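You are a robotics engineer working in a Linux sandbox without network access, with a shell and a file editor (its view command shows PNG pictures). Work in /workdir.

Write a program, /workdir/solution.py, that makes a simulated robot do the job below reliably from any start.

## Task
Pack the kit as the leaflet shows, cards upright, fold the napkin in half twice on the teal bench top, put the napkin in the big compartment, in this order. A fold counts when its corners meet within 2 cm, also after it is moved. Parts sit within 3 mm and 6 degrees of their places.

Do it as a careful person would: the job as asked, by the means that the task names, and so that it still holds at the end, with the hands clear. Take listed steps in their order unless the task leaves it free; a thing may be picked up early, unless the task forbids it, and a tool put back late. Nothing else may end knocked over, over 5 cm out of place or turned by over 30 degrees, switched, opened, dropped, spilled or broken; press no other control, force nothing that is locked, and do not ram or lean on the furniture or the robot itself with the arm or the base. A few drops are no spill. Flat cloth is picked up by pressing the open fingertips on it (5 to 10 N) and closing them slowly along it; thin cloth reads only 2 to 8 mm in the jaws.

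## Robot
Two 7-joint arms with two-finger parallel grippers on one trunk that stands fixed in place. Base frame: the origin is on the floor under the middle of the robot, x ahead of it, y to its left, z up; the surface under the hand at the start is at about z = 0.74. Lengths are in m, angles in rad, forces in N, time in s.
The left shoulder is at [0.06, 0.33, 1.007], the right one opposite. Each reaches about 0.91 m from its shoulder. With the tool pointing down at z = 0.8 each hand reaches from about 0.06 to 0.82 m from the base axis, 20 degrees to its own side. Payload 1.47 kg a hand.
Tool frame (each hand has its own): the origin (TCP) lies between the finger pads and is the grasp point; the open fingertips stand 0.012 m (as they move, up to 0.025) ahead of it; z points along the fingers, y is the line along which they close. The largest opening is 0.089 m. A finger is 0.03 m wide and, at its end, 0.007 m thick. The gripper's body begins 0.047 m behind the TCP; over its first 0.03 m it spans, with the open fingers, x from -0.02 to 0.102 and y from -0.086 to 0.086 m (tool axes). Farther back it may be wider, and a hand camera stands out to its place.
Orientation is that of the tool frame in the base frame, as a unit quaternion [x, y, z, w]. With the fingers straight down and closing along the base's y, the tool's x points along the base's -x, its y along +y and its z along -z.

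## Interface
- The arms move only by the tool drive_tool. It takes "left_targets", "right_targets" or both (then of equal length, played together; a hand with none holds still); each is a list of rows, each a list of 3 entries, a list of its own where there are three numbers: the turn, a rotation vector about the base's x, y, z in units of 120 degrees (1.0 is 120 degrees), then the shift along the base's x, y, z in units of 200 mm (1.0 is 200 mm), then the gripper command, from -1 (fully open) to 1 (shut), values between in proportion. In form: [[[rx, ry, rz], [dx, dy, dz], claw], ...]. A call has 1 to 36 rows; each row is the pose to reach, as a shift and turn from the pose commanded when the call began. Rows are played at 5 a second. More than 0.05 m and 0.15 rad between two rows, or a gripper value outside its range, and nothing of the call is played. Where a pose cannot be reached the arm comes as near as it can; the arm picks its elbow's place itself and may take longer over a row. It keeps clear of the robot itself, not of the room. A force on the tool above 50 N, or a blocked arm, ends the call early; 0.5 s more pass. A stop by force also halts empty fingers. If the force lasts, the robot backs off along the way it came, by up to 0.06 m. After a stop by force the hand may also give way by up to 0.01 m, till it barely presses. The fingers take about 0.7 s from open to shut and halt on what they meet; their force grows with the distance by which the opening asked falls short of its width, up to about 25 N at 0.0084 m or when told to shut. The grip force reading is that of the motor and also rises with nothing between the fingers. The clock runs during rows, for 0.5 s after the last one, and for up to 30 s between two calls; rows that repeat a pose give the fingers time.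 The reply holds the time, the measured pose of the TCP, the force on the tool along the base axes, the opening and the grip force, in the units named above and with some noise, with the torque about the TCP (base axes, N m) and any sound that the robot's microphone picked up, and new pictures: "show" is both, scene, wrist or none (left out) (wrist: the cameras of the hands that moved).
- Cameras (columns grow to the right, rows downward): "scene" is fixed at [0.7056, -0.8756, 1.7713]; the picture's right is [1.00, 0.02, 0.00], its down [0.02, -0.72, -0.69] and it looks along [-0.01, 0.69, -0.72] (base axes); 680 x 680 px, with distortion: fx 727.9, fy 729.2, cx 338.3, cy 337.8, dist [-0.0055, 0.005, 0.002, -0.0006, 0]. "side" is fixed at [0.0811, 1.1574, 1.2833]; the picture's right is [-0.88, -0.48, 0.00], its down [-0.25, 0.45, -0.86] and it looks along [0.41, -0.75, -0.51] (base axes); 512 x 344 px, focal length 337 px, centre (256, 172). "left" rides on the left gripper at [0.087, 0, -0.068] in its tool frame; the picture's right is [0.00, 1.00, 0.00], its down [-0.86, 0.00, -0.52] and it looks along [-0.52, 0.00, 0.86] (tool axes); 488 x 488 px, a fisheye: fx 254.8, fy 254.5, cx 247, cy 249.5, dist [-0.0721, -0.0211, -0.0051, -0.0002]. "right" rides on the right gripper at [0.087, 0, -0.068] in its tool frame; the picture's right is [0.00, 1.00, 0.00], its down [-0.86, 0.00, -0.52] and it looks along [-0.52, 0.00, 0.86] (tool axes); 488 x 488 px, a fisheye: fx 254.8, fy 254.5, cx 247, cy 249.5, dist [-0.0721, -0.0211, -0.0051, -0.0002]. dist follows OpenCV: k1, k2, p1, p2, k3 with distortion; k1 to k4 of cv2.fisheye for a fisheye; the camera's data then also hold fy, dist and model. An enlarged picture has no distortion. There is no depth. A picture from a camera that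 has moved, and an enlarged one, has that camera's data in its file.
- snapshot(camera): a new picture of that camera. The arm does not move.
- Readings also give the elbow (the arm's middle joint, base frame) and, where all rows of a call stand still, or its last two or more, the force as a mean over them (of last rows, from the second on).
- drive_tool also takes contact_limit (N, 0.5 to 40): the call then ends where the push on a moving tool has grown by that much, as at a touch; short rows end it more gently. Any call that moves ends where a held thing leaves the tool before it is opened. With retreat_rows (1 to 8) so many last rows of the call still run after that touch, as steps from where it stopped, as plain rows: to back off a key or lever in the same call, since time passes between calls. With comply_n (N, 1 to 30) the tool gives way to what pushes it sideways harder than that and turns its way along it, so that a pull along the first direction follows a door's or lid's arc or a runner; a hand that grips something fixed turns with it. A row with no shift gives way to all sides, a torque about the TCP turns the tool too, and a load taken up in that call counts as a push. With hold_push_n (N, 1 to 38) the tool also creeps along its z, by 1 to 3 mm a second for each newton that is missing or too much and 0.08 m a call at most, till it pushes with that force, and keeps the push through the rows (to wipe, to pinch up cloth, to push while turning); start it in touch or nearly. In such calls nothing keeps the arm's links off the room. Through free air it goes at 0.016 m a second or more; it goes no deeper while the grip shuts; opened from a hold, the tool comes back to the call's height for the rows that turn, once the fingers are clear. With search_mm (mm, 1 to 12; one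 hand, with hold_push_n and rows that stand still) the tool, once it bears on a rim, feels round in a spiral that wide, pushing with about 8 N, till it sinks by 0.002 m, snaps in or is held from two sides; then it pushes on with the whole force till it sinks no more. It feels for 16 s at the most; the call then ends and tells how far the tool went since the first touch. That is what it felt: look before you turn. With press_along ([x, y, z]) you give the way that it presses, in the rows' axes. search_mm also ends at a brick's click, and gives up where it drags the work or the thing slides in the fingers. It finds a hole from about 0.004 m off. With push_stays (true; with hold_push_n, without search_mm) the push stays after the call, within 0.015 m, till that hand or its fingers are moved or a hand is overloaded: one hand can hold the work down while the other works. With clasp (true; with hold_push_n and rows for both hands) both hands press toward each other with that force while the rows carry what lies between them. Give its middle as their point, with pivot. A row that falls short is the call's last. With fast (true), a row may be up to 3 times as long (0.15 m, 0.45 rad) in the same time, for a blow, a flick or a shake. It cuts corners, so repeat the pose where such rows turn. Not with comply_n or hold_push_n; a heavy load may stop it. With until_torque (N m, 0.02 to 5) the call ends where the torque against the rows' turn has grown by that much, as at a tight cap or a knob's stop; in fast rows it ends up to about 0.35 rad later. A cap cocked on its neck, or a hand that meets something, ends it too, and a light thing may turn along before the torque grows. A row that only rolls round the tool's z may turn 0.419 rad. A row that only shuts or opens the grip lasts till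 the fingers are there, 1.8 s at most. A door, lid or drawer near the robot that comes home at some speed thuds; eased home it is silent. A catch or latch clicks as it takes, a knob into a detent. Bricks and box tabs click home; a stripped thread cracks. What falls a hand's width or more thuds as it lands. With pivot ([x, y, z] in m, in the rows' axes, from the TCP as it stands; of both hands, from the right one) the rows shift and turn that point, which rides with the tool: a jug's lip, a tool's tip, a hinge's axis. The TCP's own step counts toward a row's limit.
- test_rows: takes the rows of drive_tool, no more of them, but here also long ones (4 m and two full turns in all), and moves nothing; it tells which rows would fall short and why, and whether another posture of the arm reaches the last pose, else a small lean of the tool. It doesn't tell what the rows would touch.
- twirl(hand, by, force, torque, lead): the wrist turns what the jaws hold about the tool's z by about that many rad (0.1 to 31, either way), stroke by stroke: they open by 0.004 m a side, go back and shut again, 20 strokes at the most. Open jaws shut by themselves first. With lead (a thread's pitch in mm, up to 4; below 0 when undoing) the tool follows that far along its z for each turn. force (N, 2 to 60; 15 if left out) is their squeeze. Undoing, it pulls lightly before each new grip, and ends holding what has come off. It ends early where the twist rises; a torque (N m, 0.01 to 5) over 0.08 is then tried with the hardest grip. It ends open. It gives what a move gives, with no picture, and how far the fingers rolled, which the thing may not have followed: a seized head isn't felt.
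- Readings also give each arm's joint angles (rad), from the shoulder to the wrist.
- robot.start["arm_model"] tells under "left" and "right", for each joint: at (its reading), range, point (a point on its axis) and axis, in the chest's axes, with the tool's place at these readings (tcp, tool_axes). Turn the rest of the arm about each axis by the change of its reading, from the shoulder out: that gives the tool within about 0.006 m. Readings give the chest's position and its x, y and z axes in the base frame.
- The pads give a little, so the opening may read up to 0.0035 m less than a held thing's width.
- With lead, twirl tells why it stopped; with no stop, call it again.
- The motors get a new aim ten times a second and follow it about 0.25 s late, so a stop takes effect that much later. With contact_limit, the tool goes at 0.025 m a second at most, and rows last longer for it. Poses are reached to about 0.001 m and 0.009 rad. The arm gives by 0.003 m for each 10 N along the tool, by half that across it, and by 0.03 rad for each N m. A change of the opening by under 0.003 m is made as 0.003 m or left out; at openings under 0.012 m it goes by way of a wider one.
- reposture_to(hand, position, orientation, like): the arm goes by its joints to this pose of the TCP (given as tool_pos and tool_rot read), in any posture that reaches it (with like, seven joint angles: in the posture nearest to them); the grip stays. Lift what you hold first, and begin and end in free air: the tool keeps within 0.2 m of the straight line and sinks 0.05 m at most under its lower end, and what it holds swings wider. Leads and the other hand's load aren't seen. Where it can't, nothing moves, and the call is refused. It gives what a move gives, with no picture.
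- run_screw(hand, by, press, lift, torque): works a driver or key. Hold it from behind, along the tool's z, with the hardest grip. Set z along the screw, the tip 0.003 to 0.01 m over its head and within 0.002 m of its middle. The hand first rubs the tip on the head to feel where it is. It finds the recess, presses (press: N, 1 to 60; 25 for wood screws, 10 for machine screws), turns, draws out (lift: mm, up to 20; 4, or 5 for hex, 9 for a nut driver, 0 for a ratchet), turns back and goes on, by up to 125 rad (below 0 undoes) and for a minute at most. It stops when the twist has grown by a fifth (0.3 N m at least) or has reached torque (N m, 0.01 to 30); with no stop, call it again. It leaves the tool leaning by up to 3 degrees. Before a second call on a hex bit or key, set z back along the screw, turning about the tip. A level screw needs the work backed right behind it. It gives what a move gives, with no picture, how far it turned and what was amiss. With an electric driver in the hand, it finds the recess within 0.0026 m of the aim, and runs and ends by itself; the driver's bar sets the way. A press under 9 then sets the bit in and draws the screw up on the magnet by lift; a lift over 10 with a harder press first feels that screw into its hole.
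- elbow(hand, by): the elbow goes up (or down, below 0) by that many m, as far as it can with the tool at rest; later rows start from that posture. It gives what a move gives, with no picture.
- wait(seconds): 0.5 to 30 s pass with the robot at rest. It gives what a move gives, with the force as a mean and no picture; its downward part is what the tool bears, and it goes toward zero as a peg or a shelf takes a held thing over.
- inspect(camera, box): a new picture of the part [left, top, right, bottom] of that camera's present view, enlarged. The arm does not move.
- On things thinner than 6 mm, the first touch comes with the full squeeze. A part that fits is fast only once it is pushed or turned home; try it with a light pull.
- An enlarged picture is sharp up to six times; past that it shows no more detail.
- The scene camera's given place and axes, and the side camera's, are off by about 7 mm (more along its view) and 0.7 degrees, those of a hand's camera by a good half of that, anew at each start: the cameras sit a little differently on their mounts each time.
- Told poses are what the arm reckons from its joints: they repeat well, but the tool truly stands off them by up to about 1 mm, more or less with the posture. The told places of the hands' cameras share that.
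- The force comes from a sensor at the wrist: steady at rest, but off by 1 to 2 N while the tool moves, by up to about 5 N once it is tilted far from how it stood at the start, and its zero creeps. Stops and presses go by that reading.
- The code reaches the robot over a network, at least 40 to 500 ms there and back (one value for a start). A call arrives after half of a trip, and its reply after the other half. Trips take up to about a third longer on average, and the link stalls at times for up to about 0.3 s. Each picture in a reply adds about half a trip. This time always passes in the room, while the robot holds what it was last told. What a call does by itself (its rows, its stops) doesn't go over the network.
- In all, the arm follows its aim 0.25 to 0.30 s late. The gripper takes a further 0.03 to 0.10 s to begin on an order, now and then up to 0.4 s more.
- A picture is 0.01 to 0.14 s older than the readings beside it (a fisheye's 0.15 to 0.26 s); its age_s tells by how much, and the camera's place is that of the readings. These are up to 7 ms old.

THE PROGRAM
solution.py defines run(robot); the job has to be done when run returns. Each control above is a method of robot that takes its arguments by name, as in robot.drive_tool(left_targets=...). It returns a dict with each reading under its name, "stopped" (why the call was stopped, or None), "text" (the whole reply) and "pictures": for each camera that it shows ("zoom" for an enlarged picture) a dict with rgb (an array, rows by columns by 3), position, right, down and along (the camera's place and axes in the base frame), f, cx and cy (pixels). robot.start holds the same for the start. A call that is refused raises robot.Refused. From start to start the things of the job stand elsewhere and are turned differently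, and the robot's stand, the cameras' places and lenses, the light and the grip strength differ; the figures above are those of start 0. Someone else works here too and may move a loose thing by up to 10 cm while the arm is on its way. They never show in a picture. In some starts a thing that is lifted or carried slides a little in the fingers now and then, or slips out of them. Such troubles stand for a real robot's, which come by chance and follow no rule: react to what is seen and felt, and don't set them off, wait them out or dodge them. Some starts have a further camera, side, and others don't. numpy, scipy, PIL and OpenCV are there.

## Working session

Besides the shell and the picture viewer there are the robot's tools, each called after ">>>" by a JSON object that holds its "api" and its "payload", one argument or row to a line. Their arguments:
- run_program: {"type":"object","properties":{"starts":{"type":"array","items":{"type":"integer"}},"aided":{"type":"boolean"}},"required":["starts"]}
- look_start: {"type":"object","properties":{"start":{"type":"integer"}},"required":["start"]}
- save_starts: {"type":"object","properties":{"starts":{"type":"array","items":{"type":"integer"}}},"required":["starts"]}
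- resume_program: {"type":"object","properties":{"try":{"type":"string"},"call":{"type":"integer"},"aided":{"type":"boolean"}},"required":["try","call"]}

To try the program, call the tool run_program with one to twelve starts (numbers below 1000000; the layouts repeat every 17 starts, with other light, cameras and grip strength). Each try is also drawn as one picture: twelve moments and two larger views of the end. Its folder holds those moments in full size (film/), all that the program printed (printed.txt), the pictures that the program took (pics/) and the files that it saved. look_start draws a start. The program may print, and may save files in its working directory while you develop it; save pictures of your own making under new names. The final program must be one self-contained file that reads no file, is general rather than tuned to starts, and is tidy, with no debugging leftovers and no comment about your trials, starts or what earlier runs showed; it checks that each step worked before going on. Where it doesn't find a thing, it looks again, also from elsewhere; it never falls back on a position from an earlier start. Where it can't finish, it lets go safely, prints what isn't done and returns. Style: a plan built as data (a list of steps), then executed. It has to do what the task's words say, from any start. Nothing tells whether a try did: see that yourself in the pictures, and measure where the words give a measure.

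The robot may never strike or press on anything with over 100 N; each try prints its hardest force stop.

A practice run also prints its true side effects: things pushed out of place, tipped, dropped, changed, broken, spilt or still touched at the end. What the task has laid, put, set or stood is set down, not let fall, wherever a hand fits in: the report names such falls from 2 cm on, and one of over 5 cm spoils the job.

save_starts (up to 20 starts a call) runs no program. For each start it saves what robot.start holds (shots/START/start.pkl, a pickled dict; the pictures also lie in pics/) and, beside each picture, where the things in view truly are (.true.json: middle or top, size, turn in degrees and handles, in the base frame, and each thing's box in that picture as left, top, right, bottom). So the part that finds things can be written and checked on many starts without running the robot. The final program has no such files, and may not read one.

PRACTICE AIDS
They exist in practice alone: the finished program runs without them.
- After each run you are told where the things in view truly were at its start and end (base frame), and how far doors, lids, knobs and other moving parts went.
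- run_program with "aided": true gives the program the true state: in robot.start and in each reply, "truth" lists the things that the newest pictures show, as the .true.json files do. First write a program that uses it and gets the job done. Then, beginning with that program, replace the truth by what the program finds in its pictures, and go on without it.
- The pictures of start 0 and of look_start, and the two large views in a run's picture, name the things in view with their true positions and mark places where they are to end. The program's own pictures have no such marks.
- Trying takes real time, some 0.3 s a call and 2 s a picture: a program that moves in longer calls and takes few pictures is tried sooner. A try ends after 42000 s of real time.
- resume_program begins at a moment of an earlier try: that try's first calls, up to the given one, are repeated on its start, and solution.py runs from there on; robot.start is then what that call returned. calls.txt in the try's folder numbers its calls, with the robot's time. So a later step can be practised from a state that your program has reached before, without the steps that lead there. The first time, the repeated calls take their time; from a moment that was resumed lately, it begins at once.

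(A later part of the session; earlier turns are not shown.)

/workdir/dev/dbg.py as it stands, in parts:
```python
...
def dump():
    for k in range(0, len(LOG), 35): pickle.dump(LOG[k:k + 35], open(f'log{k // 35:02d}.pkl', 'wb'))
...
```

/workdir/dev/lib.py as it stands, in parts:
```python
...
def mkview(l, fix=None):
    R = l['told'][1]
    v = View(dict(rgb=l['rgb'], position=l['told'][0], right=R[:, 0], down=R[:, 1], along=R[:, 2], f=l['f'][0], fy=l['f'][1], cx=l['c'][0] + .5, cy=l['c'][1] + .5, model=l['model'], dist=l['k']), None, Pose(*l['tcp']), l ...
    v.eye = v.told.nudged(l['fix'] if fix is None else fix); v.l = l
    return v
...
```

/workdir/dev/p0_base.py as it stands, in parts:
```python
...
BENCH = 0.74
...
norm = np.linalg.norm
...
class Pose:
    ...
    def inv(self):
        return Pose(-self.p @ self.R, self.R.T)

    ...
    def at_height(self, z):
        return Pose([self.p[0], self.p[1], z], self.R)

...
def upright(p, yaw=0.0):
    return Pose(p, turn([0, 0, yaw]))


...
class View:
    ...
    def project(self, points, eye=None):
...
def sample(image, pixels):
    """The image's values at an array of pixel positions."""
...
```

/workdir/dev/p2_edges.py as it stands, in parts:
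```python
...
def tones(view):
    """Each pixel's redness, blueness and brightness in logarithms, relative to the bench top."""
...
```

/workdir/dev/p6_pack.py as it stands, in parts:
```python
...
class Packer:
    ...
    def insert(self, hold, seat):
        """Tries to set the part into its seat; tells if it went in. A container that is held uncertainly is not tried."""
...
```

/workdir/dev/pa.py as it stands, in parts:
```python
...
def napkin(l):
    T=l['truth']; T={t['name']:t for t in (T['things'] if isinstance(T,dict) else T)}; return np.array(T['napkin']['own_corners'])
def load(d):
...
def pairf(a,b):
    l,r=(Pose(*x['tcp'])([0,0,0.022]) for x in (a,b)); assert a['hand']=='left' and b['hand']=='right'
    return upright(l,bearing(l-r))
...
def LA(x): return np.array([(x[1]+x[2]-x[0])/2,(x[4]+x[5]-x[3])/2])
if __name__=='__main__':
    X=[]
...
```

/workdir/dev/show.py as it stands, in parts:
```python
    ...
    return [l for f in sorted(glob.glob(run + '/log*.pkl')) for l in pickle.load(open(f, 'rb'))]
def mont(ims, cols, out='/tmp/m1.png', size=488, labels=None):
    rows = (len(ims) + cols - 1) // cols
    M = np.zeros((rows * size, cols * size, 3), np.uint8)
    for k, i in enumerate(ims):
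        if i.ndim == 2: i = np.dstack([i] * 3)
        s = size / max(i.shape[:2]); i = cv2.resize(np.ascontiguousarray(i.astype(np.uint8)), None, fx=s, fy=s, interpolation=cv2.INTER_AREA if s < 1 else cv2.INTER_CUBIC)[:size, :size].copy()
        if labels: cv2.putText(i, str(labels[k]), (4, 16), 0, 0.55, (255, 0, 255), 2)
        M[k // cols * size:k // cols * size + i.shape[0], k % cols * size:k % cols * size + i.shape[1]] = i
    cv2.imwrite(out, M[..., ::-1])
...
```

```bash
cd /workdir && cat dev/lib.py dev/dbg.py dev/full.py dev/nap_only.py dev/fast.py b.sh f.sh; python3 dev/pa.py 083 085 088 089 092 093 094
```

```text
import sys, glob, pickle, time, json
sys.path.insert(0, '/workdir/dev')
from show import *
for _f in sorted(glob.glob('/workdir/dev/p[0-9]_*.py')): exec(compile(open(_f).read(), _f, 'exec'))
np.set_printoptions(precision=2, suppress=True, linewidth=170)
def mkview(l, fix=None):
    R = l['told'][1]
    v = View(dict(rgb=l['rgb'], position=l['told'][0], right=R[:, 0], down=R[:, 1], along=R[:, 2], f=l['f'][0], fy=l['f'][1], cx=l['c'][0] + .5, cy=l['c'][1] + .5, model=l['model'], dist=l['k']), None, Pose(*l['tcp']), l['width'])
    v.eye = v.told.nudged(l['fix'] if fix is None else fix); v.l = l
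    return v
def truth(start, cam='scene'):
    T = {}
    for f in glob.glob(f'/workdir/shots/{start % 17}/pics/*.true.json'):
        T.update({t['name']: t for t in json.load(open(f))['things']})
    return T
def tbox(T): return upright([*T['gift box']['centre'][:2], BENCH], rad(T['gift box']['yaw'] + 90))
def draw(view, rows, eye, mask=None, reach=0.001, k=2):
    im = cv2.resize(view.rgb, None, fx=k, fy=k, interpolation=cv2.INTER_CUBIC)
    mask = np.zeros(view.rgb.shape[:2], np.uint8) if mask is None else mask
    m = cv2.resize(mask, None, fx=k, fy=k); im[(m > 0) & (cv2.erode(m, np.ones((3, 3))) == 0)] = (0, 255, 255)
    P, px, n, w, sc = trace(view, rows, eye, mask, reach)
    for p in view.project(P, eye): cv2.circle(im, tuple(np.round((p + .5) * k - .5).astype(int)), 2, (0, 255, 0), -1)
    for p in px[w > 0.2]: cv2.circle(im, tuple(np.round((p + .5) * k - .5).astype(int)), 1, (255, 0, 0), -1)
    return im
TN={'divider':'box divider','garlic bulb':'garlic bulb','salt pot':'salt pot','vinegar bottle':'vinegar bottle','tamper':'wooden tamper','dill jar':'dill seed jar','mustard jar':'mustard seed jar','chilli jar':'chilli flake jar','peppercorn jar':'peppercorn jar','gift card':'gift card','price ticket':'kit price ticket'}


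# ---- dev only
import pickle
LOG = []
TAG = ['']
_look = Hand.look
def look(self, *a, **k):
    v = _look(self, *a, **k)
    import sys
    LOG.append(dict(rgb=v.rgb, tag=TAG[0] or sys._getframe(1).f_code.co_name, hand=self.name, told=(v.told.p, v.told.R), tcp=(v.tcp.p, v.tcp.R), f=v.f, c=v.c, model=v.model, k=v.k,
                    width=v.width, fix=self.fix.copy(), truth=self.rig.reading.get('truth'), joints=self.read('joint angles'), meas=(self.pose.p, self.pose.R), clock=self.rig.reading.get('clock')))
    return v
Hand.look = look
def dump():
    for k in range(0, len(LOG), 35): pickle.dump(LOG[k:k + 35], open(f'log{k // 35:02d}.pkl', 'wb'))
def things(r): return {t['name']: t for t in (r['truth']['things'] if isinstance(r['truth'], dict) else r['truth'])}
np.set_printoptions(precision=4, suppress=True, linewidth=160)
def C(rig): return np.array(things(rig.reading)['napkin']['own_corners'])
def has(rig): return 'truth' in rig.reading and 'napkin' in things(rig.reading)
def rectify(v, f, w, h, cell=0.0005, z=0.002):
    xs = np.arange(-w / 2, w / 2, cell); ys = np.arange(h / 2, -h / 2, -cell)
    return sample(v.rgb, v.project(f(np.stack([*np.meshgrid(xs, ys), np.full((len(ys), len(xs)), z)], -1))))
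def state(rig, tag, along, across=None):
    if not has(rig): return
    c = C(rig); across = -np.cross(UP, along) if across is None else across; ints = lambda v: str((np.array(v) * 1000).round().astype(int).tolist()).replace(' ', '')
    pairs = [norm(c[i] - c[j]) for i in range(4) for j in range(i)]
    if min(pairs) > 0.2: return say(tag, 'open', ints(c[:, :2]))
    if max(pairs) > 0.2:
        a = unit((c[0] + c[3] - c[1] - c[2]) * [1, 1, 0]); b = -UP if tag == 'hang' else np.cross(UP, a)
        return say(tag, 'STRIP lower-top A', ints([(c[3] - c[0]) @ a, (c[3] - c[0]) @ b]), 'B', ints([(c[2] - c[1]) @ a, (c[2] - c[1]) @ b]))
    d = (c - c[1])[[2, 3, 0]]
    say(tag, 'SQUARE along', ints(d @ along), 'across', ints(d @ across), 'MAX', round(max(pairs) * 1000), things(rig.reading)['napkin']['lies_open'], round(rig.reading['clock']))
def peek(who, tag, what):
    if isinstance(who, Rig):
        if tag in SHOTS:
            h = min(who.hands, key=lambda h: h.pose.p[2] - 0.02 * h.side); TAG[0] = 'p'; h.look(h.pose(corners([0.01, -0.045, -0.01], [0.025, 0.045, 0.045])), pad=5); TAG[0] = ''
        if tag == 'hang' and has(who):
            d = (C(who) - pair_frame(who).p)[[1, 2, 3, 0]] * 1000; say('HANG fwd', (d @ what).round(), 'len', -d[:, 2].round(), 'z', round((pair_frame(who).p[2] - BENCH) * 1000))
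        return state(who, tag, -UP if tag == 'hang' else -what, np.cross(UP, what))
    if tag == 'stowed':
        LOG.append(dict(rgb=rectify(what, who.packer.box @ Pose(BAY), 0.24, 0.24), tag='rect')); return state(who.rig, tag, -who.packer.box.R[:, 0])
    f = who.cloth.facing(rad(25)); big = who.cloth.sides(0).max() > 0.2
    LOG.append(dict(rgb=rectify(what, f, 0.38 if big else 0.22, 0.38 if who.cloth.sides(0).min() > 0.2 else 0.22), tag='rect'))
    x = f.R[:, 0]
    if has(who.rig) and not big:
        d = C(who.rig).mean(0) - f.p; x = max([-f.R[:, 0], f.R[:, 1]], key=lambda a: d @ a - np.cross(UP, a) @ d)
    state(who.rig, tag, x)
def aftermath(rig):
    rig.note(rig.robot.wait(seconds=2))
    r = rig.note(rig.robot.snapshot(camera='scene')); LOG.append(dict(rgb=r['pictures']['scene']['rgb'], tag='scene'))
SKIP = ()
def run(robot):
    rig = Rig(robot); packer = Packer(rig); folder = Folder(rig, packer); failed = False
    try:
        for name, action, arguments in make_plan(rig, packer, folder):
            if name.startswith(SKIP) or failed and name.startswith('pack'): continue
            say('==', name, round(rig.reading['clock']))
            try: carry_out(action, arguments)
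            except (Trouble, robot.Refused) as e:
                print('TROUBLE', name, e); say('TROUBLE', e); aftermath(rig); rig.withdraw(); failed = True
                if not name.startswith('pack'): break
            if name.startswith('calibrate'): say('fix', str([(h.fix * 1000).round(3).tolist() for h in rig.hands]), str(packer.box.p.round(4).tolist()), str(round(packer.box.yaw, 4)))
        pass
    finally: dump()

SHOTS = ('tipped', 'pinched', 'ironed', 'landed')
CAMS = {}
def zoom(rig, point, half=0.16, cam='scene', tag='z'):
    d = rig.robot.snapshot(camera=cam)['pictures'][cam] if cam not in CAMS else CAMS[cam]; CAMS[cam] = d
    v = View(d); px = v.project(np.array(point)); h = half * v.f[0] / norm(np.array(point) - v.eye.p)
    b = np.clip([px - h, px + h], 0, np.array(d['rgb'].shape[1::-1])).ravel().astype(int).tolist()
    try: r = rig.robot.inspect(camera=cam, box=b); LOG.append(dict(rgb=r['pictures']['zoom']['rgb'], tag=tag))
    except rig.robot.Refused: pass
SKIP = ('pack', 'find the parts')
SHOTS = ('gathered', 'pinched', 'leg', 'spread', 'drawn')
SHOTS = ()
#!/bin/bash
# dev build: parts + debug hooks + experiment files
cd /workdir; cat dev/p[0-9]_*.py dev/dbg.py "$@" > solution.py; python3 -m py_compile solution.py
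python3 dev/lint.py solution.py
#!/bin/bash
# final build
cd /workdir; python3 dev/strip.py; python3 -m py_compile solution.py; python3 dev/lint.py solution.py all
092:102 9,2 |13,-1 9,3 14,1 |20,-5 17,-1 20,-6 |20,-4  hang [26. -4.] laid [ 23. -10.] seen [ 20. -14.]
092:103 9,-4 10,0 |13,-2 13,-4 |6,1  hang [6. 3.] laid [1. 2.] seen [1. 2.]
092:104 11,-2 |13,-3 |11,-3  hang [13. -2.] laid [ 6. -2.] seen [ 4. -2.]
092:89 5,2 9,4 |12,1 15,3 |21,1 13,8 |13,2  hang [16.  1.] laid [11. -1.] seen [10. -4.]
092:90 10,-3 16,-6 |20,-9 |22,-12  hang [ 22. -12.] laid [ 18. -13.] seen [ 17. -14.]
092:91 14,-9 6,2 |10,3 8,-0 8,4 |2,7  hang [8. 4.] laid [0. 4.] seen [0. 4.]
092:92 10,-1 10,-1 |14,-2 |13,-1  hang [ 18. -11.] laid [ 12. -12.] seen [  8. -14.]
092:93 11,-4 9,6 |14,4 11,3 |10,3  hang [14.  0.] laid [10.  0.] seen [10. -2.]
093:100 0,4 4,1 |2,7 9,-9 6,-1 |-1,9  hang [3. 2.] laid [-1.  2.] seen [-1.  2.]
093:101 5,3 |4,6 |2,6  hang [3. 6.] laid [-4.  6.] seen [-4.  8.]
093:94 -1,2 6,3 0,9 |5,7 |6,3  hang [3. 2.] laid [-1.  3.] seen [-2.  3.]
093:95 4,-1 -1,15 |0,15 2,10 |-4,14  hang [-6. 16.] laid [-9. 14.] seen [-8. 15.]
093:96 2,3 7,-3 |15,-5 10,4 6,4 |5,2  hang [ 2. -3.] laid [-3. -3.] seen [-4. -2.]
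093:97 -2,11 1,3 6,1 |9,-2 6,9 |15,-6  hang [ 6. -8.] laid [ 1. -8.] seen [-0. -8.]
093:98 9,-2 6,4 |6,6 8,2 |-0,4  hang [0. 6.] laid [-6.  7.] seen [-6.  8.]
093:99 -1,5 -0,7 |5,4 2,12 5,9 |7,3  hang [11.  0.] laid [5. 2.] seen [5. 1.]
094:105 6,-0 11,-9 11,-4 |11,-3 |9,1  hang [13. -8.] laid [ 6. -6.] seen [ 6. -6.]
094:106 6,-3 17,-9 11,-4 |13,-2 18,-8 15,-7 |5,-0  hang [14. -2.] laid [14. -8.] seen [ 10. -10.]
094:107 -3,9 4,3 |-1,1 7,4 10,-2 |2,-5 -3,0 19,-10 12,-3 |10,-6  hang [ 12. -10.] laid [ 7. -8.] seen [  4. -10.]
094:108 7,-0 9,1 |9,-2 10,-2 |5,-1  hang [4. 2.] laid [-0.  2.] seen [-1.  2.]
094:109 4,4 7,-2 |13,-6 10,-3 |8,-2  hang [12. -8.] laid [ 6. -8.] seen [ 4. -9.]
094:110 5,-2 9,-5 |11,-5 11,-4 |11,-6  hang [12. -3.] laid [ 4. -2.] seen [ 3. -3.]
094:111 0,6 7,1 |6,3 5,7 |7,3  hang [10.  1.] laid [5. 0.] seen [4. 0.]
094:112 7,-1 8,-6 |7,-4 14,-7 |14,-7  hang [ 19. -12.] laid [ 14. -15.] seen [ 12. -16.]
[ 8.29  2.08 10.08 -0.53  4.09 -0.61  3.32 -1.43] [6.59 6.78 7.26 7.19 8.05 7.41 7.16 8.27]
[ 2.04 -2.07] [4.27 3.94] [4.42 4.69]
[-3.27 -2.1 ] [3.7  4.91] [5.39 4.42]
[-4.61 -2.56] [3.63 5.14] [5.18 5.16]
```

```bash
cd /workdir && cat dev/show.py | head -30; grep -n "def tones" -A14 dev/p*.py; grep -n "def gripper_mask" -A16 dev/p*.py; grep -n "class Chart" -A30 dev/p*.py; grep -n "def fingertip" -A8 dev/p*.py;  grep -n "def tips_at" -A8 dev/p*.py
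cat > dev/pb.py <<'E'
import sys; sys.path.insert(0,'/workdir/dev')
from pa import *
def rectv(v, cell=0.0005):
    frame = upright(v.tcp.p, v.tcp.yaw).at_height(BENCH + 0.003)
    xs = np.arange(0.06, -0.07, -cell); ys = np.arange(0.18, -0.18, -cell)
    Y, X = np.meshgrid(ys, xs)
    im = sample(v.rgb, v.project(frame(np.stack([X, Y, 0 * X], -1)))).copy()
    c = frame.inv()(napkin(v.l))
    for k, p in enumerate(c):
        cv2.circle(im, (int((0.18 - p[1]) / cell), int((0.06 - p[0]) / cell)), 3, [(0, 255, 0), (0, 255, 0), (0, 0, 255), (0, 0, 255)][k], -1)
    cv2.putText(im, str((c[:, 2] * 1000).round()), (5, 15), 0, 0.5, (255, 255, 0))
    return im
if __name__ == '__main__':
    ims = []
    for a in sys.argv[1:]:
        r, s = a.split(':')
        V = load(f'runs/{r}_start{s}')[0]
        ims.append([rectv(mkview(V[k][1])) for k in (0, -2, -1)])
    Image.fromarray(np.hstack([np.vstack(i) for i in ims])).save('/tmp/m1.png')
E
python3 dev/pb.py 093:95 094:112
```

```text
import sys, pickle, glob, cv2, numpy as np
def last_run(k=-1): return sorted(glob.glob('/workdir/runs/*'))[k]
def load(run=None):
    run = run or last_run()
    if not str(run).startswith('/'): run = '/workdir/runs/' + run if '_' in str(run) else glob.glob('/workdir/runs/%03d_*' % int(run))[0]
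    return [l for f in sorted(glob.glob(run + '/log*.pkl')) for l in pickle.load(open(f, 'rb'))]
def mont(ims, cols, out='/tmp/m1.png', size=488, labels=None):
    rows = (len(ims) + cols - 1) // cols
    M = np.zeros((rows * size, cols * size, 3), np.uint8)
    for k, i in enumerate(ims):
        if i.ndim == 2: i = np.dstack([i] * 3)
        s = size / max(i.shape[:2]); i = cv2.resize(np.ascontiguousarray(i.astype(np.uint8)), None, fx=s, fy=s, interpolation=cv2.INTER_AREA if s < 1 else cv2.INTER_CUBIC)[:size, :size].copy()
        if labels: cv2.putText(i, str(labels[k]), (4, 16), 0, 0.55, (255, 0, 255), 2)
        M[k // cols * size:k // cols * size + i.shape[0], k % cols * size:k % cols * size + i.shape[1]] = i
    cv2.imwrite(out, M[..., ::-1])
if __name__ == '__main__':
    L = load(sys.argv[1] if len(sys.argv) > 1 and sys.argv[1] != '-' else None)
    idx = eval(sys.argv[2]) if len(sys.argv) > 2 else range(len(L))
    idx = [i for i in idx if i < len(L)]
    cols = int(sys.argv[3]) if len(sys.argv) > 3 else 4
    size = int(sys.argv[4]) if len(sys.argv) > 4 else 488
    mont([L[i]['rgb'] for i in idx], cols, size=size, labels=[f"{i} {L[i]['tag']}" for i in idx])
dev/p2_edges.py:126:def tones(view):
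dev/p2_edges.py-127-    """Each pixel's redness, blueness and brightness in logarithms, relative to the bench top."""
dev/p2_edges.py-128-    logs = np.log(cv2.GaussianBlur(view.rgb.astype(np.float32), (0, 0), 0.7) + 10)
dev/p2_edges.py-129-    tone = np.dstack([logs[..., 0] - logs[..., 1], logs[..., 2] - logs[..., 1], logs.mean(2)])
dev/p2_edges.py-130-    spots = tone[::4, ::4].reshape(-1, 3)
dev/p2_edges.py-131-    teal = spots[(spots[:, 0] < -0.2) & (spots[:, 1] > -0.22)]
dev/p2_edges.py-132-    return tone - (np.median(teal, 0) if len(teal) > 50 else np.median(spots, 0))
dev/p2_edges.py-133-
dev/p2_edges.py-134-
dev/p2_edges.py-135-def likeness(tone, colour):
dev/p2_edges.py-136-    """From 0 to 1, how well the tones agree with a colour given as ranges."""
dev/p2_edges.py-137-    low, high = np.array(colour).T
dev/p2_edges.py-138-    return np.exp(-((np.maximum(0, np.maximum(low - tone, tone - high)) / [0.07, 0.07, 0.14]) ** 2).sum(-1))
dev/p2_edges.py-139-
dev/p2_edges.py-140-
dev/p2_edges.py:19:def gripper_mask(view):
dev/p2_edges.py-20-    """The pixels that the hand's own fingers and body may cover."""
dev/p2_edges.py-21-    half = view.width / 2
dev/p2_edges.py-22-    tip = fingertip(view.width) + 0.0015
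dev/p2_edges.py-23-    lumps = [corners([-0.04, -0.05, -0.09], [0.022, 0.05, -0.042])]
dev/p2_edges.py-24-    for side in (-1, 1):
dev/p2_edges.py-25-        lumps += [corners([-0.0165, half - 0.001, tip - 0.04], [0.0165, half + 0.0082, tip]) * [1, side, 1],
dev/p2_edges.py-26-                  corners([-0.012, half, tip - 0.05], [0.012, half + 0.014, tip - 0.018]) * [1, side, 1],
dev/p2_edges.py-27-                  corners([-0.02, half - 0.002, -0.06], [0.02, half + 0.03, tip - 0.036]) * [1, side, 1]]
dev/p2_edges.py-28-    return cover(view, [view.tcp(lump) for lump in lumps])
dev/p2_edges.py-29-
dev/p2_edges.py-30-
dev/p2_edges.py-31-def fingertip(width):
dev/p2_edges.py-32-    """How far the fingertips stand ahead of the TCP."""
dev/p2_edges.py-33-    return np.sqrt(0.055 ** 2 - (width / 2 - 0.01) ** 2) - 0.031
dev/p2_edges.py-34-
dev/p2_edges.py-35-
dev/p2_edges.py:141:class Chart:
dev/p2_edges.py-142-    """What several views show over a part of the bench, as maps at chosen heights."""
dev/p2_edges.py-143-
dev/p2_edges.py-144-    def __init__(self, views, low, high, cell=0.003):
dev/p2_edges.py-145-        self.cell = cell
dev/p2_edges.py-146-        xs, ys = (np.arange(low[k], high[k], cell) for k in (0, 1))
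dev/p2_edges.py-147-        self.grid = np.stack([*np.meshgrid(xs, ys, indexing='ij'), np.full((len(xs), len(ys)), BENCH)], -1)
dev/p2_edges.py-148-        self.views = [(view, tones(view), gripper_mask(view)) for view in views]
dev/p2_edges.py-149-        self.layers = {}
dev/p2_edges.py-150-
dev/p2_edges.py-151-    def seen(self, height):
dev/p2_edges.py-152-        """For each view, the tones of the cells at this height and which cells it shows."""
dev/p2_edges.py-153-        if height not in self.layers:
dev/p2_edges.py-154-            self.layers[height] = []
dev/p2_edges.py-155-            for view, tone, mask in self.views:
dev/p2_edges.py-156-                pixels = view.project(self.grid + height * UP)
dev/p2_edges.py-157-                seen = view.inside(pixels) & (sample(mask, pixels) == 0)
dev/p2_edges.py-158-                self.layers[height].append((sample(tone, pixels), seen))
dev/p2_edges.py-159-        return self.layers[height]
dev/p2_edges.py-160-
dev/p2_edges.py-161-    def layer(self, height, colour):
dev/p2_edges.py-162-        """How much the views agree that each cell at this height has the colour."""
dev/p2_edges.py-163-        votes = sum(likeness(tone, colour) * seen for tone, seen in self.seen(height))
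dev/p2_edges.py-164-        count = sum(seen for _, seen in self.seen(height))
dev/p2_edges.py-165-        return ((votes / np.maximum(count, 1.15)) ** 2).astype(np.float32)
dev/p2_edges.py-166-
dev/p2_edges.py-167-    def stencil(self, yaw, size, offset=0.0):
dev/p2_edges.py-168-        """Averages over a disc (one size) or a rectangle (two) that is offset along its y, less a band round it."""
dev/p2_edges.py-169-        reach = int((norm(size) / 2 + abs(offset) + 0.02) / self.cell)
dev/p2_edges.py-170-        spots = np.stack(np.meshgrid(*[np.arange(-reach, reach + 1) * self.cell] * 2, indexing='ij'), -1)
dev/p2_edges.py-171-        if len(size) == 1:
dev/p2_edges.py:31:def fingertip(width):
dev/p2_edges.py-32-    """How far the fingertips stand ahead of the TCP."""
dev/p2_edges.py-33-    return np.sqrt(0.055 ** 2 - (width / 2 - 0.01) ** 2) - 0.031
dev/p2_edges.py-34-
dev/p2_edges.py-35-
dev/p2_edges.py-36-def tips_at(point, yaw, tilt, width):
dev/p2_edges.py-37-    """The tool pose that has the fingertips just on this point."""
dev/p2_edges.py-38-    pose = tool(point, yaw, tilt)
dev/p2_edges.py-39-    return pose + (0.015 * abs(np.sin(tilt)) * UP - fingertip(width) * pose.R[:, 2])
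dev/p2_edges.py:36:def tips_at(point, yaw, tilt, width):
dev/p2_edges.py-37-    """The tool pose that has the fingertips just on this point."""
dev/p2_edges.py-38-    pose = tool(point, yaw, tilt)
dev/p2_edges.py-39-    return pose + (0.015 * abs(np.sin(tilt)) * UP - fingertip(width) * pose.R[:, 2])
dev/p2_edges.py-40-
dev/p2_edges.py-41-
dev/p2_edges.py-42-def cover(view, lumps, mask=None):
dev/p2_edges.py-43-    """Marks the pixels covered by convex lumps, each given by its corners."""
dev/p2_edges.py-44-    mask = np.zeros(view.rgb.shape[:2], np.uint8) if mask is None else maskTraceback (most recent call last):
  File "/workdir/dev/pb.py", line 19, in <module>
    Image.fromarray(np.hstack([np.vstack(i) for i in ims])).save('/tmp/m1.png')
    ^^^^^
NameError: name 'Image' is not defined
```

View /tmp/m1.png

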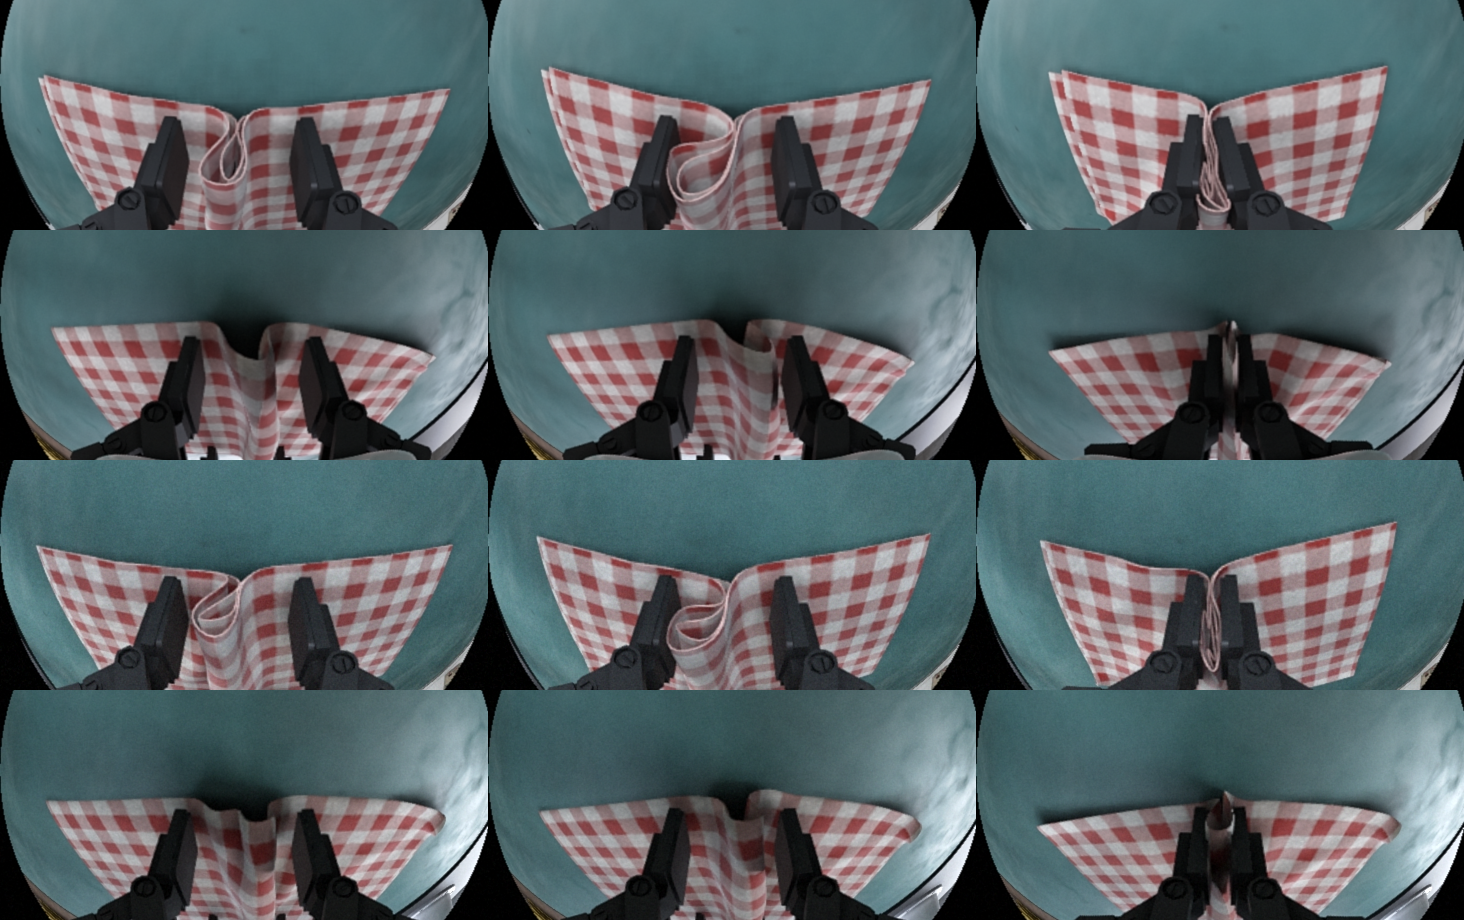

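```bash
cd /workdir && sed -i "s/    Image.fromarray(np.hstack(\[np.vstack(i) for i in ims\])).save('\/tmp\/m1.png')/    cv2.imwrite('\/tmp\/m1.png', np.hstack([np.vstack(i) for i in ims])[..., ::-1])/" dev/pb.py && python3 dev/pb.py 093:95 094:112
```

```text
(no output)
```

View /tmp/m1.png

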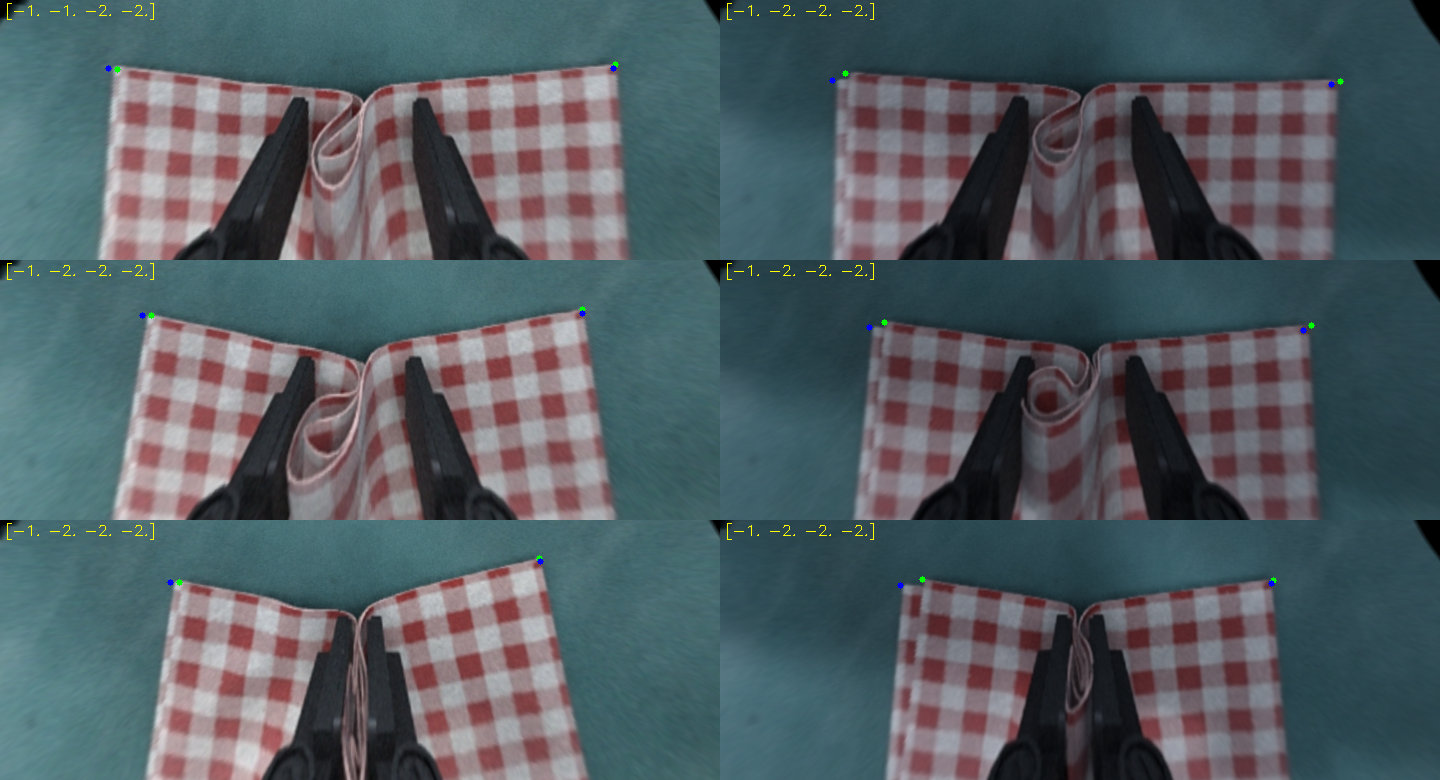

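```bash
cd /workdir && cat > dev/pc.py <<'E'
import sys; sys.path.insert(0,'/workdir/dev')
from pa import *
def open_corners(view, dbg=None):
    frame = upright(view.tcp.p, view.tcp.yaw).at_height(BENCH + 0.002)
    x, y = np.meshgrid(np.arange(-0.02, 0.065, 0.0005), np.arange(-0.155, 0.155, 0.0005), indexing='ij')
    points = frame(np.stack([x, y, 0 * x], -1))
    redness, blueness, _ = np.moveaxis(sample(tones(view), view.project(points)), -1, 0)
    redness = redness * (blueness > -0.15)
    red = cv2.morphologyEx((redness > 0.6).astype(np.uint8), cv2.MORPH_OPEN, np.ones((7, 7)))
    near = cv2.dilate(red, np.ones((53, 53))) > 0
    found = []
    for side in (-1, 1):
        half = y * side > 0.05
        cloth = near & half & (redness > (np.median(redness[half & ~near]) + WH) / 2)
        cloth = cv2.morphologyEx(cloth.astype(np.uint8), cv2.MORPH_OPEN, np.ones((5, 5))) > 0
        found.append(points[cloth][np.argsort((x + side * y)[cloth])[-6:]].mean(0))
    if dbg is not None: dbg.append(redness)
    return np.array(found)
WH = 0.45
def meas(a, b):
    c = pairf(a, b).inv()(open_corners(mkview(a))) * 1000
    t = pairf(a, b).inv()(napkin(a)) * 1000
    return c, t
if __name__ == '__main__':
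    R = []
    for r in '083 085 088 089 092 093 094'.split():
        for d in sorted(glob.glob(f'runs/{r}_start*')):
            V, sq, hg, ld, seq = load(d)
            if not V or not sq: continue
            R.append((d, seq, [(w,) + meas(a, b) for w, a, b in V], sq, hg, ld))
    pickle.dump(R, open('/tmp/pc.pkl', 'wb'))
    E = []
    for d, seq, M, sq, hg, ld in R:
        for k, (w, c, t) in enumerate(M):
            tt = np.array([t[[0, 3]].mean(0), t[[1, 2]].mean(0)]); assert tt[0, 1] < 0
            e = (c - tt)[:, :2].ravel(); E.append([*e, -e[1] - e[3], e[0] - e[2]])
            if abs(e).max() > 8: print(d, k, e)
    E = np.array(E); print(len(E), E.mean(0), E.std(0))
E
time python3 dev/pc.py
```

```text
298 [-1.81  0.55 -1.49  1.48 -2.02 -0.32] [1.71 2.21 1.29 1.89 2.54 2.08]
real	0m13.037s
user	0m11.497s
sys	0m1.641s
```

```bash
cd /workdir && cat > dev/pd.py <<'E'
import sys; sys.path.insert(0,'/workdir/dev')
from pa import *
R = pickle.load(open('/tmp/pc.pkl','rb'))
la = lambda c: np.array([-c[0,1]-c[1,1], c[0,0]-c[1,0]])
tl = lambda t: la(np.array([t[[0, 3]].mean(0), t[[1, 2]].mean(0)]))
def reg(X, y, name):
    X = np.c_[X, np.ones(len(X))]; b = np.linalg.lstsq(X, y, rcond=None)[0]; print(name, b, 'res', (y - X @ b).std().round(2))
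R = [r for r in R if r[2][-1][0]=='final']
print(len(R))
O = np.array([LA(r[3]) for r in R]); H = np.array([LA(r[4]) for r in R])
for nm, f, j in (('meas', la, 1), ('true', tl, 2)):
    F = np.array([f(r[2][-1][j]) for r in R]); B = np.array([f(r[2][-2][j]) for r in R])
    for k in (0, 1):
        reg(F[:, k], O[:, k], f'{nm} final->out {k}'); reg(B[:, k], O[:, k], f'{nm} before->out {k}'); reg(np.c_[F[:, k], B[:, k]], O[:, k], f'{nm} both {k}')
        reg(np.c_[F, B], O[:, k], f'{nm} all {k}'); reg(B, F[:, k], f'{nm} before->final {k}')
print(O.mean(0), O.std(0), np.corrcoef(O.T))
for r in R:
    x = r[3]; P = np.array([[0,0],*np.array(x).reshape(2,3).T]); m = max(norm(a-b) for a in P for b in P)
    print(r[0][5:], la(r[2][-2][1]).round(), la(r[2][-1][1]).round(), LA(x), x, round(m))
E
python3 dev/pd.py
```

```text
57
meas final->out 0 [ 0.87 -2.05] res 5.2
meas before->out 0 [ 1.11 -6.78] res 5.51
meas both 0 [ 0.6   0.61 -5.88] res 4.82
meas all 0 [ 0.49 -0.13  1.05  0.4  -9.32] res 4.61
meas before->final 0 [ 0.88  0.03 -1.84] res 4.46
meas final->out 1 [ 0.99 -2.38] res 5.23
meas before->out 1 [ 0.78 -1.95] res 6.45
meas both 1 [ 0.92  0.09 -2.37] res 5.21
meas all 1 [-0.25  0.69 -0.41 -0.01  3.21] res 4.84
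meas before->final 1 [0.02 0.76 0.24] res 4.13
true final->out 0 [ 0.78 -3.15] res 4.98
true before->out 0 [ 1.03 -7.14] res 5.64
true both 0 [ 0.62  0.35 -5.36] res 4.87
true all 0 [ 0.73  0.18  0.56  0.14 -9.06] res 4.69
true before->final 0 [ 1.2   0.09 -4.05] res 4.58
true final->out 1 [ 0.95 -3.41] res 5.15
true before->out 1 [ 0.85 -2.88] res 6.34
true both 1 [ 0.9   0.08 -3.43] res 5.14
true all 1 [-0.46  0.42  0.03  0.27  0.72] res 4.85
true before->final 1 [-0.19  0.77  2.73] res 4.1
[ 3.32 -1.43] [7.16 8.27] [[ 1.   -0.71]
 [-0.71  1.  ]]
083_start50 [ 7. 15.] [-0. 15.] [ 4. 13.] [14, 12, 10, -11, 4, 11] 22
083_start55 [ 4. 14.] [ 3. 15.] [3.  6.5] [14, 11, 9, -6, 1, 6] 15
083_start66 [11.  3.] [0. 7.] [-2.  6.] [2, -1, -1, 2, 6, 8] 8
083_start67 [10.  1.] [-0.  9.] [-3.5 14.5] [3, -1, -3, -2, 12, 15] 18
083_start68 [ 7. 10.] [-1. 14.] [4.  5.5] [15, 14, 9, -7, -9, 13] 23
083_start69 [ 6. 11.] [ 2. 13.] [ 1. 13.] [12, 11, 3, -7, 5, 14] 23
083_start70 [8. 3.] [3. 7.] [-2.  1.] [7, 4, -1, -5, -4, 1] 10
083_start71 [ 9. 11.] [ 4. 13.] [7.  3.5] [9, 12, 11, -5, -1, 3] 12
083_start73 [7. 1.] [6. 3.] [-0.5  5.5] [11, 7, 3, -7, 0, 4] 14
083_start74 [8. 6.] [6. 6.] [3.5 5.5] [8, 8, 7, -5, 2, 4] 9
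085_start50 [10.  2.] [12. -2.] [ 8.5 -4. ] [9, 15, 11, -5, -10, -3] 18
085_start55 [7. 4.] [10.  3.] [3. 6.] [14, 11, 9, -8, 1, 3] 16
085_start67 [11.  2.] [16. -7.] [ 9.5 -7. ] [14, 18, 15, -7, -13, -8] 22
085_start68 [13.  1.] [17. -3.] [ 15. -10.] [14, 23, 21, -8, -16, -12] 28
085_start69 [4. 5.] [0. 7.] [-2.  8.] [14, 6, 4, -7, 3, 6] 16
085_start73 [13. -3.] [15. -3.] [ 14.5 -21.5] [1, 17, 13, 1, -23, -19] 29
085_start74 [14. -7.] [ 16. -10.] [ 7.  -7.5] [10, 14, 10, -2, -10, -7] 17
088_start50 [5. 4.] [ 9. -2.] [ 5.5 -3.5] [13, 13, 11, -7, -8, -6] 15
088_start73 [11. -3.] [ 3. -1.] [-1.5 -2.5] [1, 0, -2, 2, -3, 0] 5
088_start75 [2. 8.] [0. 6.] [-0.5 -6.5] [13, 7, 5, -6, -12, -7] 14
088_start76 [ 3. 10.] [-6.  9.] [-8. 11.] [7, -4, -5, -4, 8, 10] 18
088_start77 [ 8. -2.] [ 3. -0.] [ 3.5 -0.5] [10, 10, 7, -5, -5, -1] 11
088_start78 [10. -5.] [ 3. -1.] [  6.  -10.5] [13, 14, 11, -7, -16, -12] 21
088_start79 [10. -4.] [ 7. -4.] [ 8.  -9.5] [13, 15, 14, -4, -13, -10] 20
088_start80 [ 8. -0.] [-5.  7.] [-15.  11.] [16, -6, -8, -8, 6, 8] 29
089_start81 [17.  0.] [12.  4.] [15. -8.] [14, 23, 21, -8, -14, -10] 27
089_start82 [15. -7.] [ 5. -1.] [ 3.  -9.5] [6, 7, 5, -4, -13, -10] 15
089_start83 [ 9. -7.] [ 9. -8.] [ 4.5 -2.5] [10, 11, 8, -5, -7, -3] 13
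089_start84 [10.  5.] [13. -3.] [ 5.  -1.5] [8, 10, 8, -4, -5, -2] 11
089_start85 [11. -8.] [10. -9.] [ 2.5 -8. ] [7, 7, 5, -5, -12, -9] 14
089_start86 [ 5. -2.] [ 6. -0.] [-18.5   4. ] [11, 15, -41, -8, -2, 2] 56
089_start87 [ 19. -14.] [19. -8.] [ 13. -10.] [-1, 14, 11, 2, -10, -8] 19
089_start88 [14. -9.] [ 6. -4.] [ 6.5 -4. ] [18, 16, 15, -8, -10, -6] 20
092_start102 [20. -9.] [16. -7.] [ 20.5 -14. ] [11, 28, 24, -5, -18, -15] 33
092_start103 [11. -4.] [ 8. -3.] [1. 2.] [1, 2, 1, 0, 1, 3] 3
092_start104 [12. -5.] [ 9. -5.] [ 3.5 -2. ] [8, 8, 7, -7, -8, -3] 11
092_start89 [10.  8.] [11.  1.] [10.  -3.5] [11, 17, 14, -7, -9, -5] 19
092_start90 [11. -7.] [13. -9.] [ 17.  -13.5] [14, 25, 23, -7, -19, -15] 31
092_start91 [9. 1.] [4. 6.] [0.5 4. ] [1, 1, 1, 0, 3, 5] 5
092_start92 [14. -4.] [11. -4.] [  8.  -14.5] [11, 15, 12, -4, -18, -15] 23
092_start93 [10.  3.] [6. 2.] [ 9.5 -2.5] [12, 16, 15, -5, -7, -3] 17
093_start100 [ 4. -2.] [0. 5.] [-1.   1.5] [11, 12, -3, -8, -8, 3] 19
093_start101 [1. 8.] [2. 4.] [-4.5  8. ] [14, 4, 1, -8, 2, 6] 19
093_start94 [6. 5.] [7. 1.] [-2.  3.] [9, 4, 1, -10, -6, 2] 14
093_start95 [3. 8.] [-4. 11.] [-8.5 15. ] [14, 0, -3, -8, 10, 12] 26
093_start96 [1. 6.] [2. 1.] [-4.5 -1.5] [7, 1, -3, -3, -7, 1] 11
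093_start97 [5. 9.] [15. -6.] [-0.5 -8. ] [8, 6, 1, -5, -13, -8] 14
093_start98 [ 7. -1.] [-2.  5.] [-6.  8.] [9, 0, -3, -2, 5, 9] 16
093_start99 [5. 9.] [5. 2.] [5. 1.] [15, 13, 12, -10, -6, -2] 18
094_start105 [ 9. -3.] [ 6. -0.] [ 5.5 -6.5] [11, 12, 10, -6, -12, -7] 17
094_start106 [11. -8.] [ 1. -2.] [ 10.  -10.5] [15, 18, 17, -7, -16, -12] 24
094_start107 [ 9. -6.] [ 5. -5.] [ 4.5 -9.5] [13, 12, 10, -6, -14, -11] 18
094_start108 [10. -4.] [ 6. -3.] [-1.  2.] [5, 2, 1, -2, 0, 2] 6
094_start109 [15. -8.] [ 6. -1.] [ 4. -9.] [7, 9, 6, -3, -13, -8] 16
094_start110 [13. -6.] [ 9. -2.] [ 3. -3.] [11, 9, 8, -9, -10, -5] 14
094_start111 [6. 6.] [5. 2.] [4.5 0. ] [11, 10, 10, -6, -4, -2] 13
094_start112 [12. -7.] [10. -8.] [ 12.  -15.5] [13, 19, 18, -3, -18, -16] 26
```

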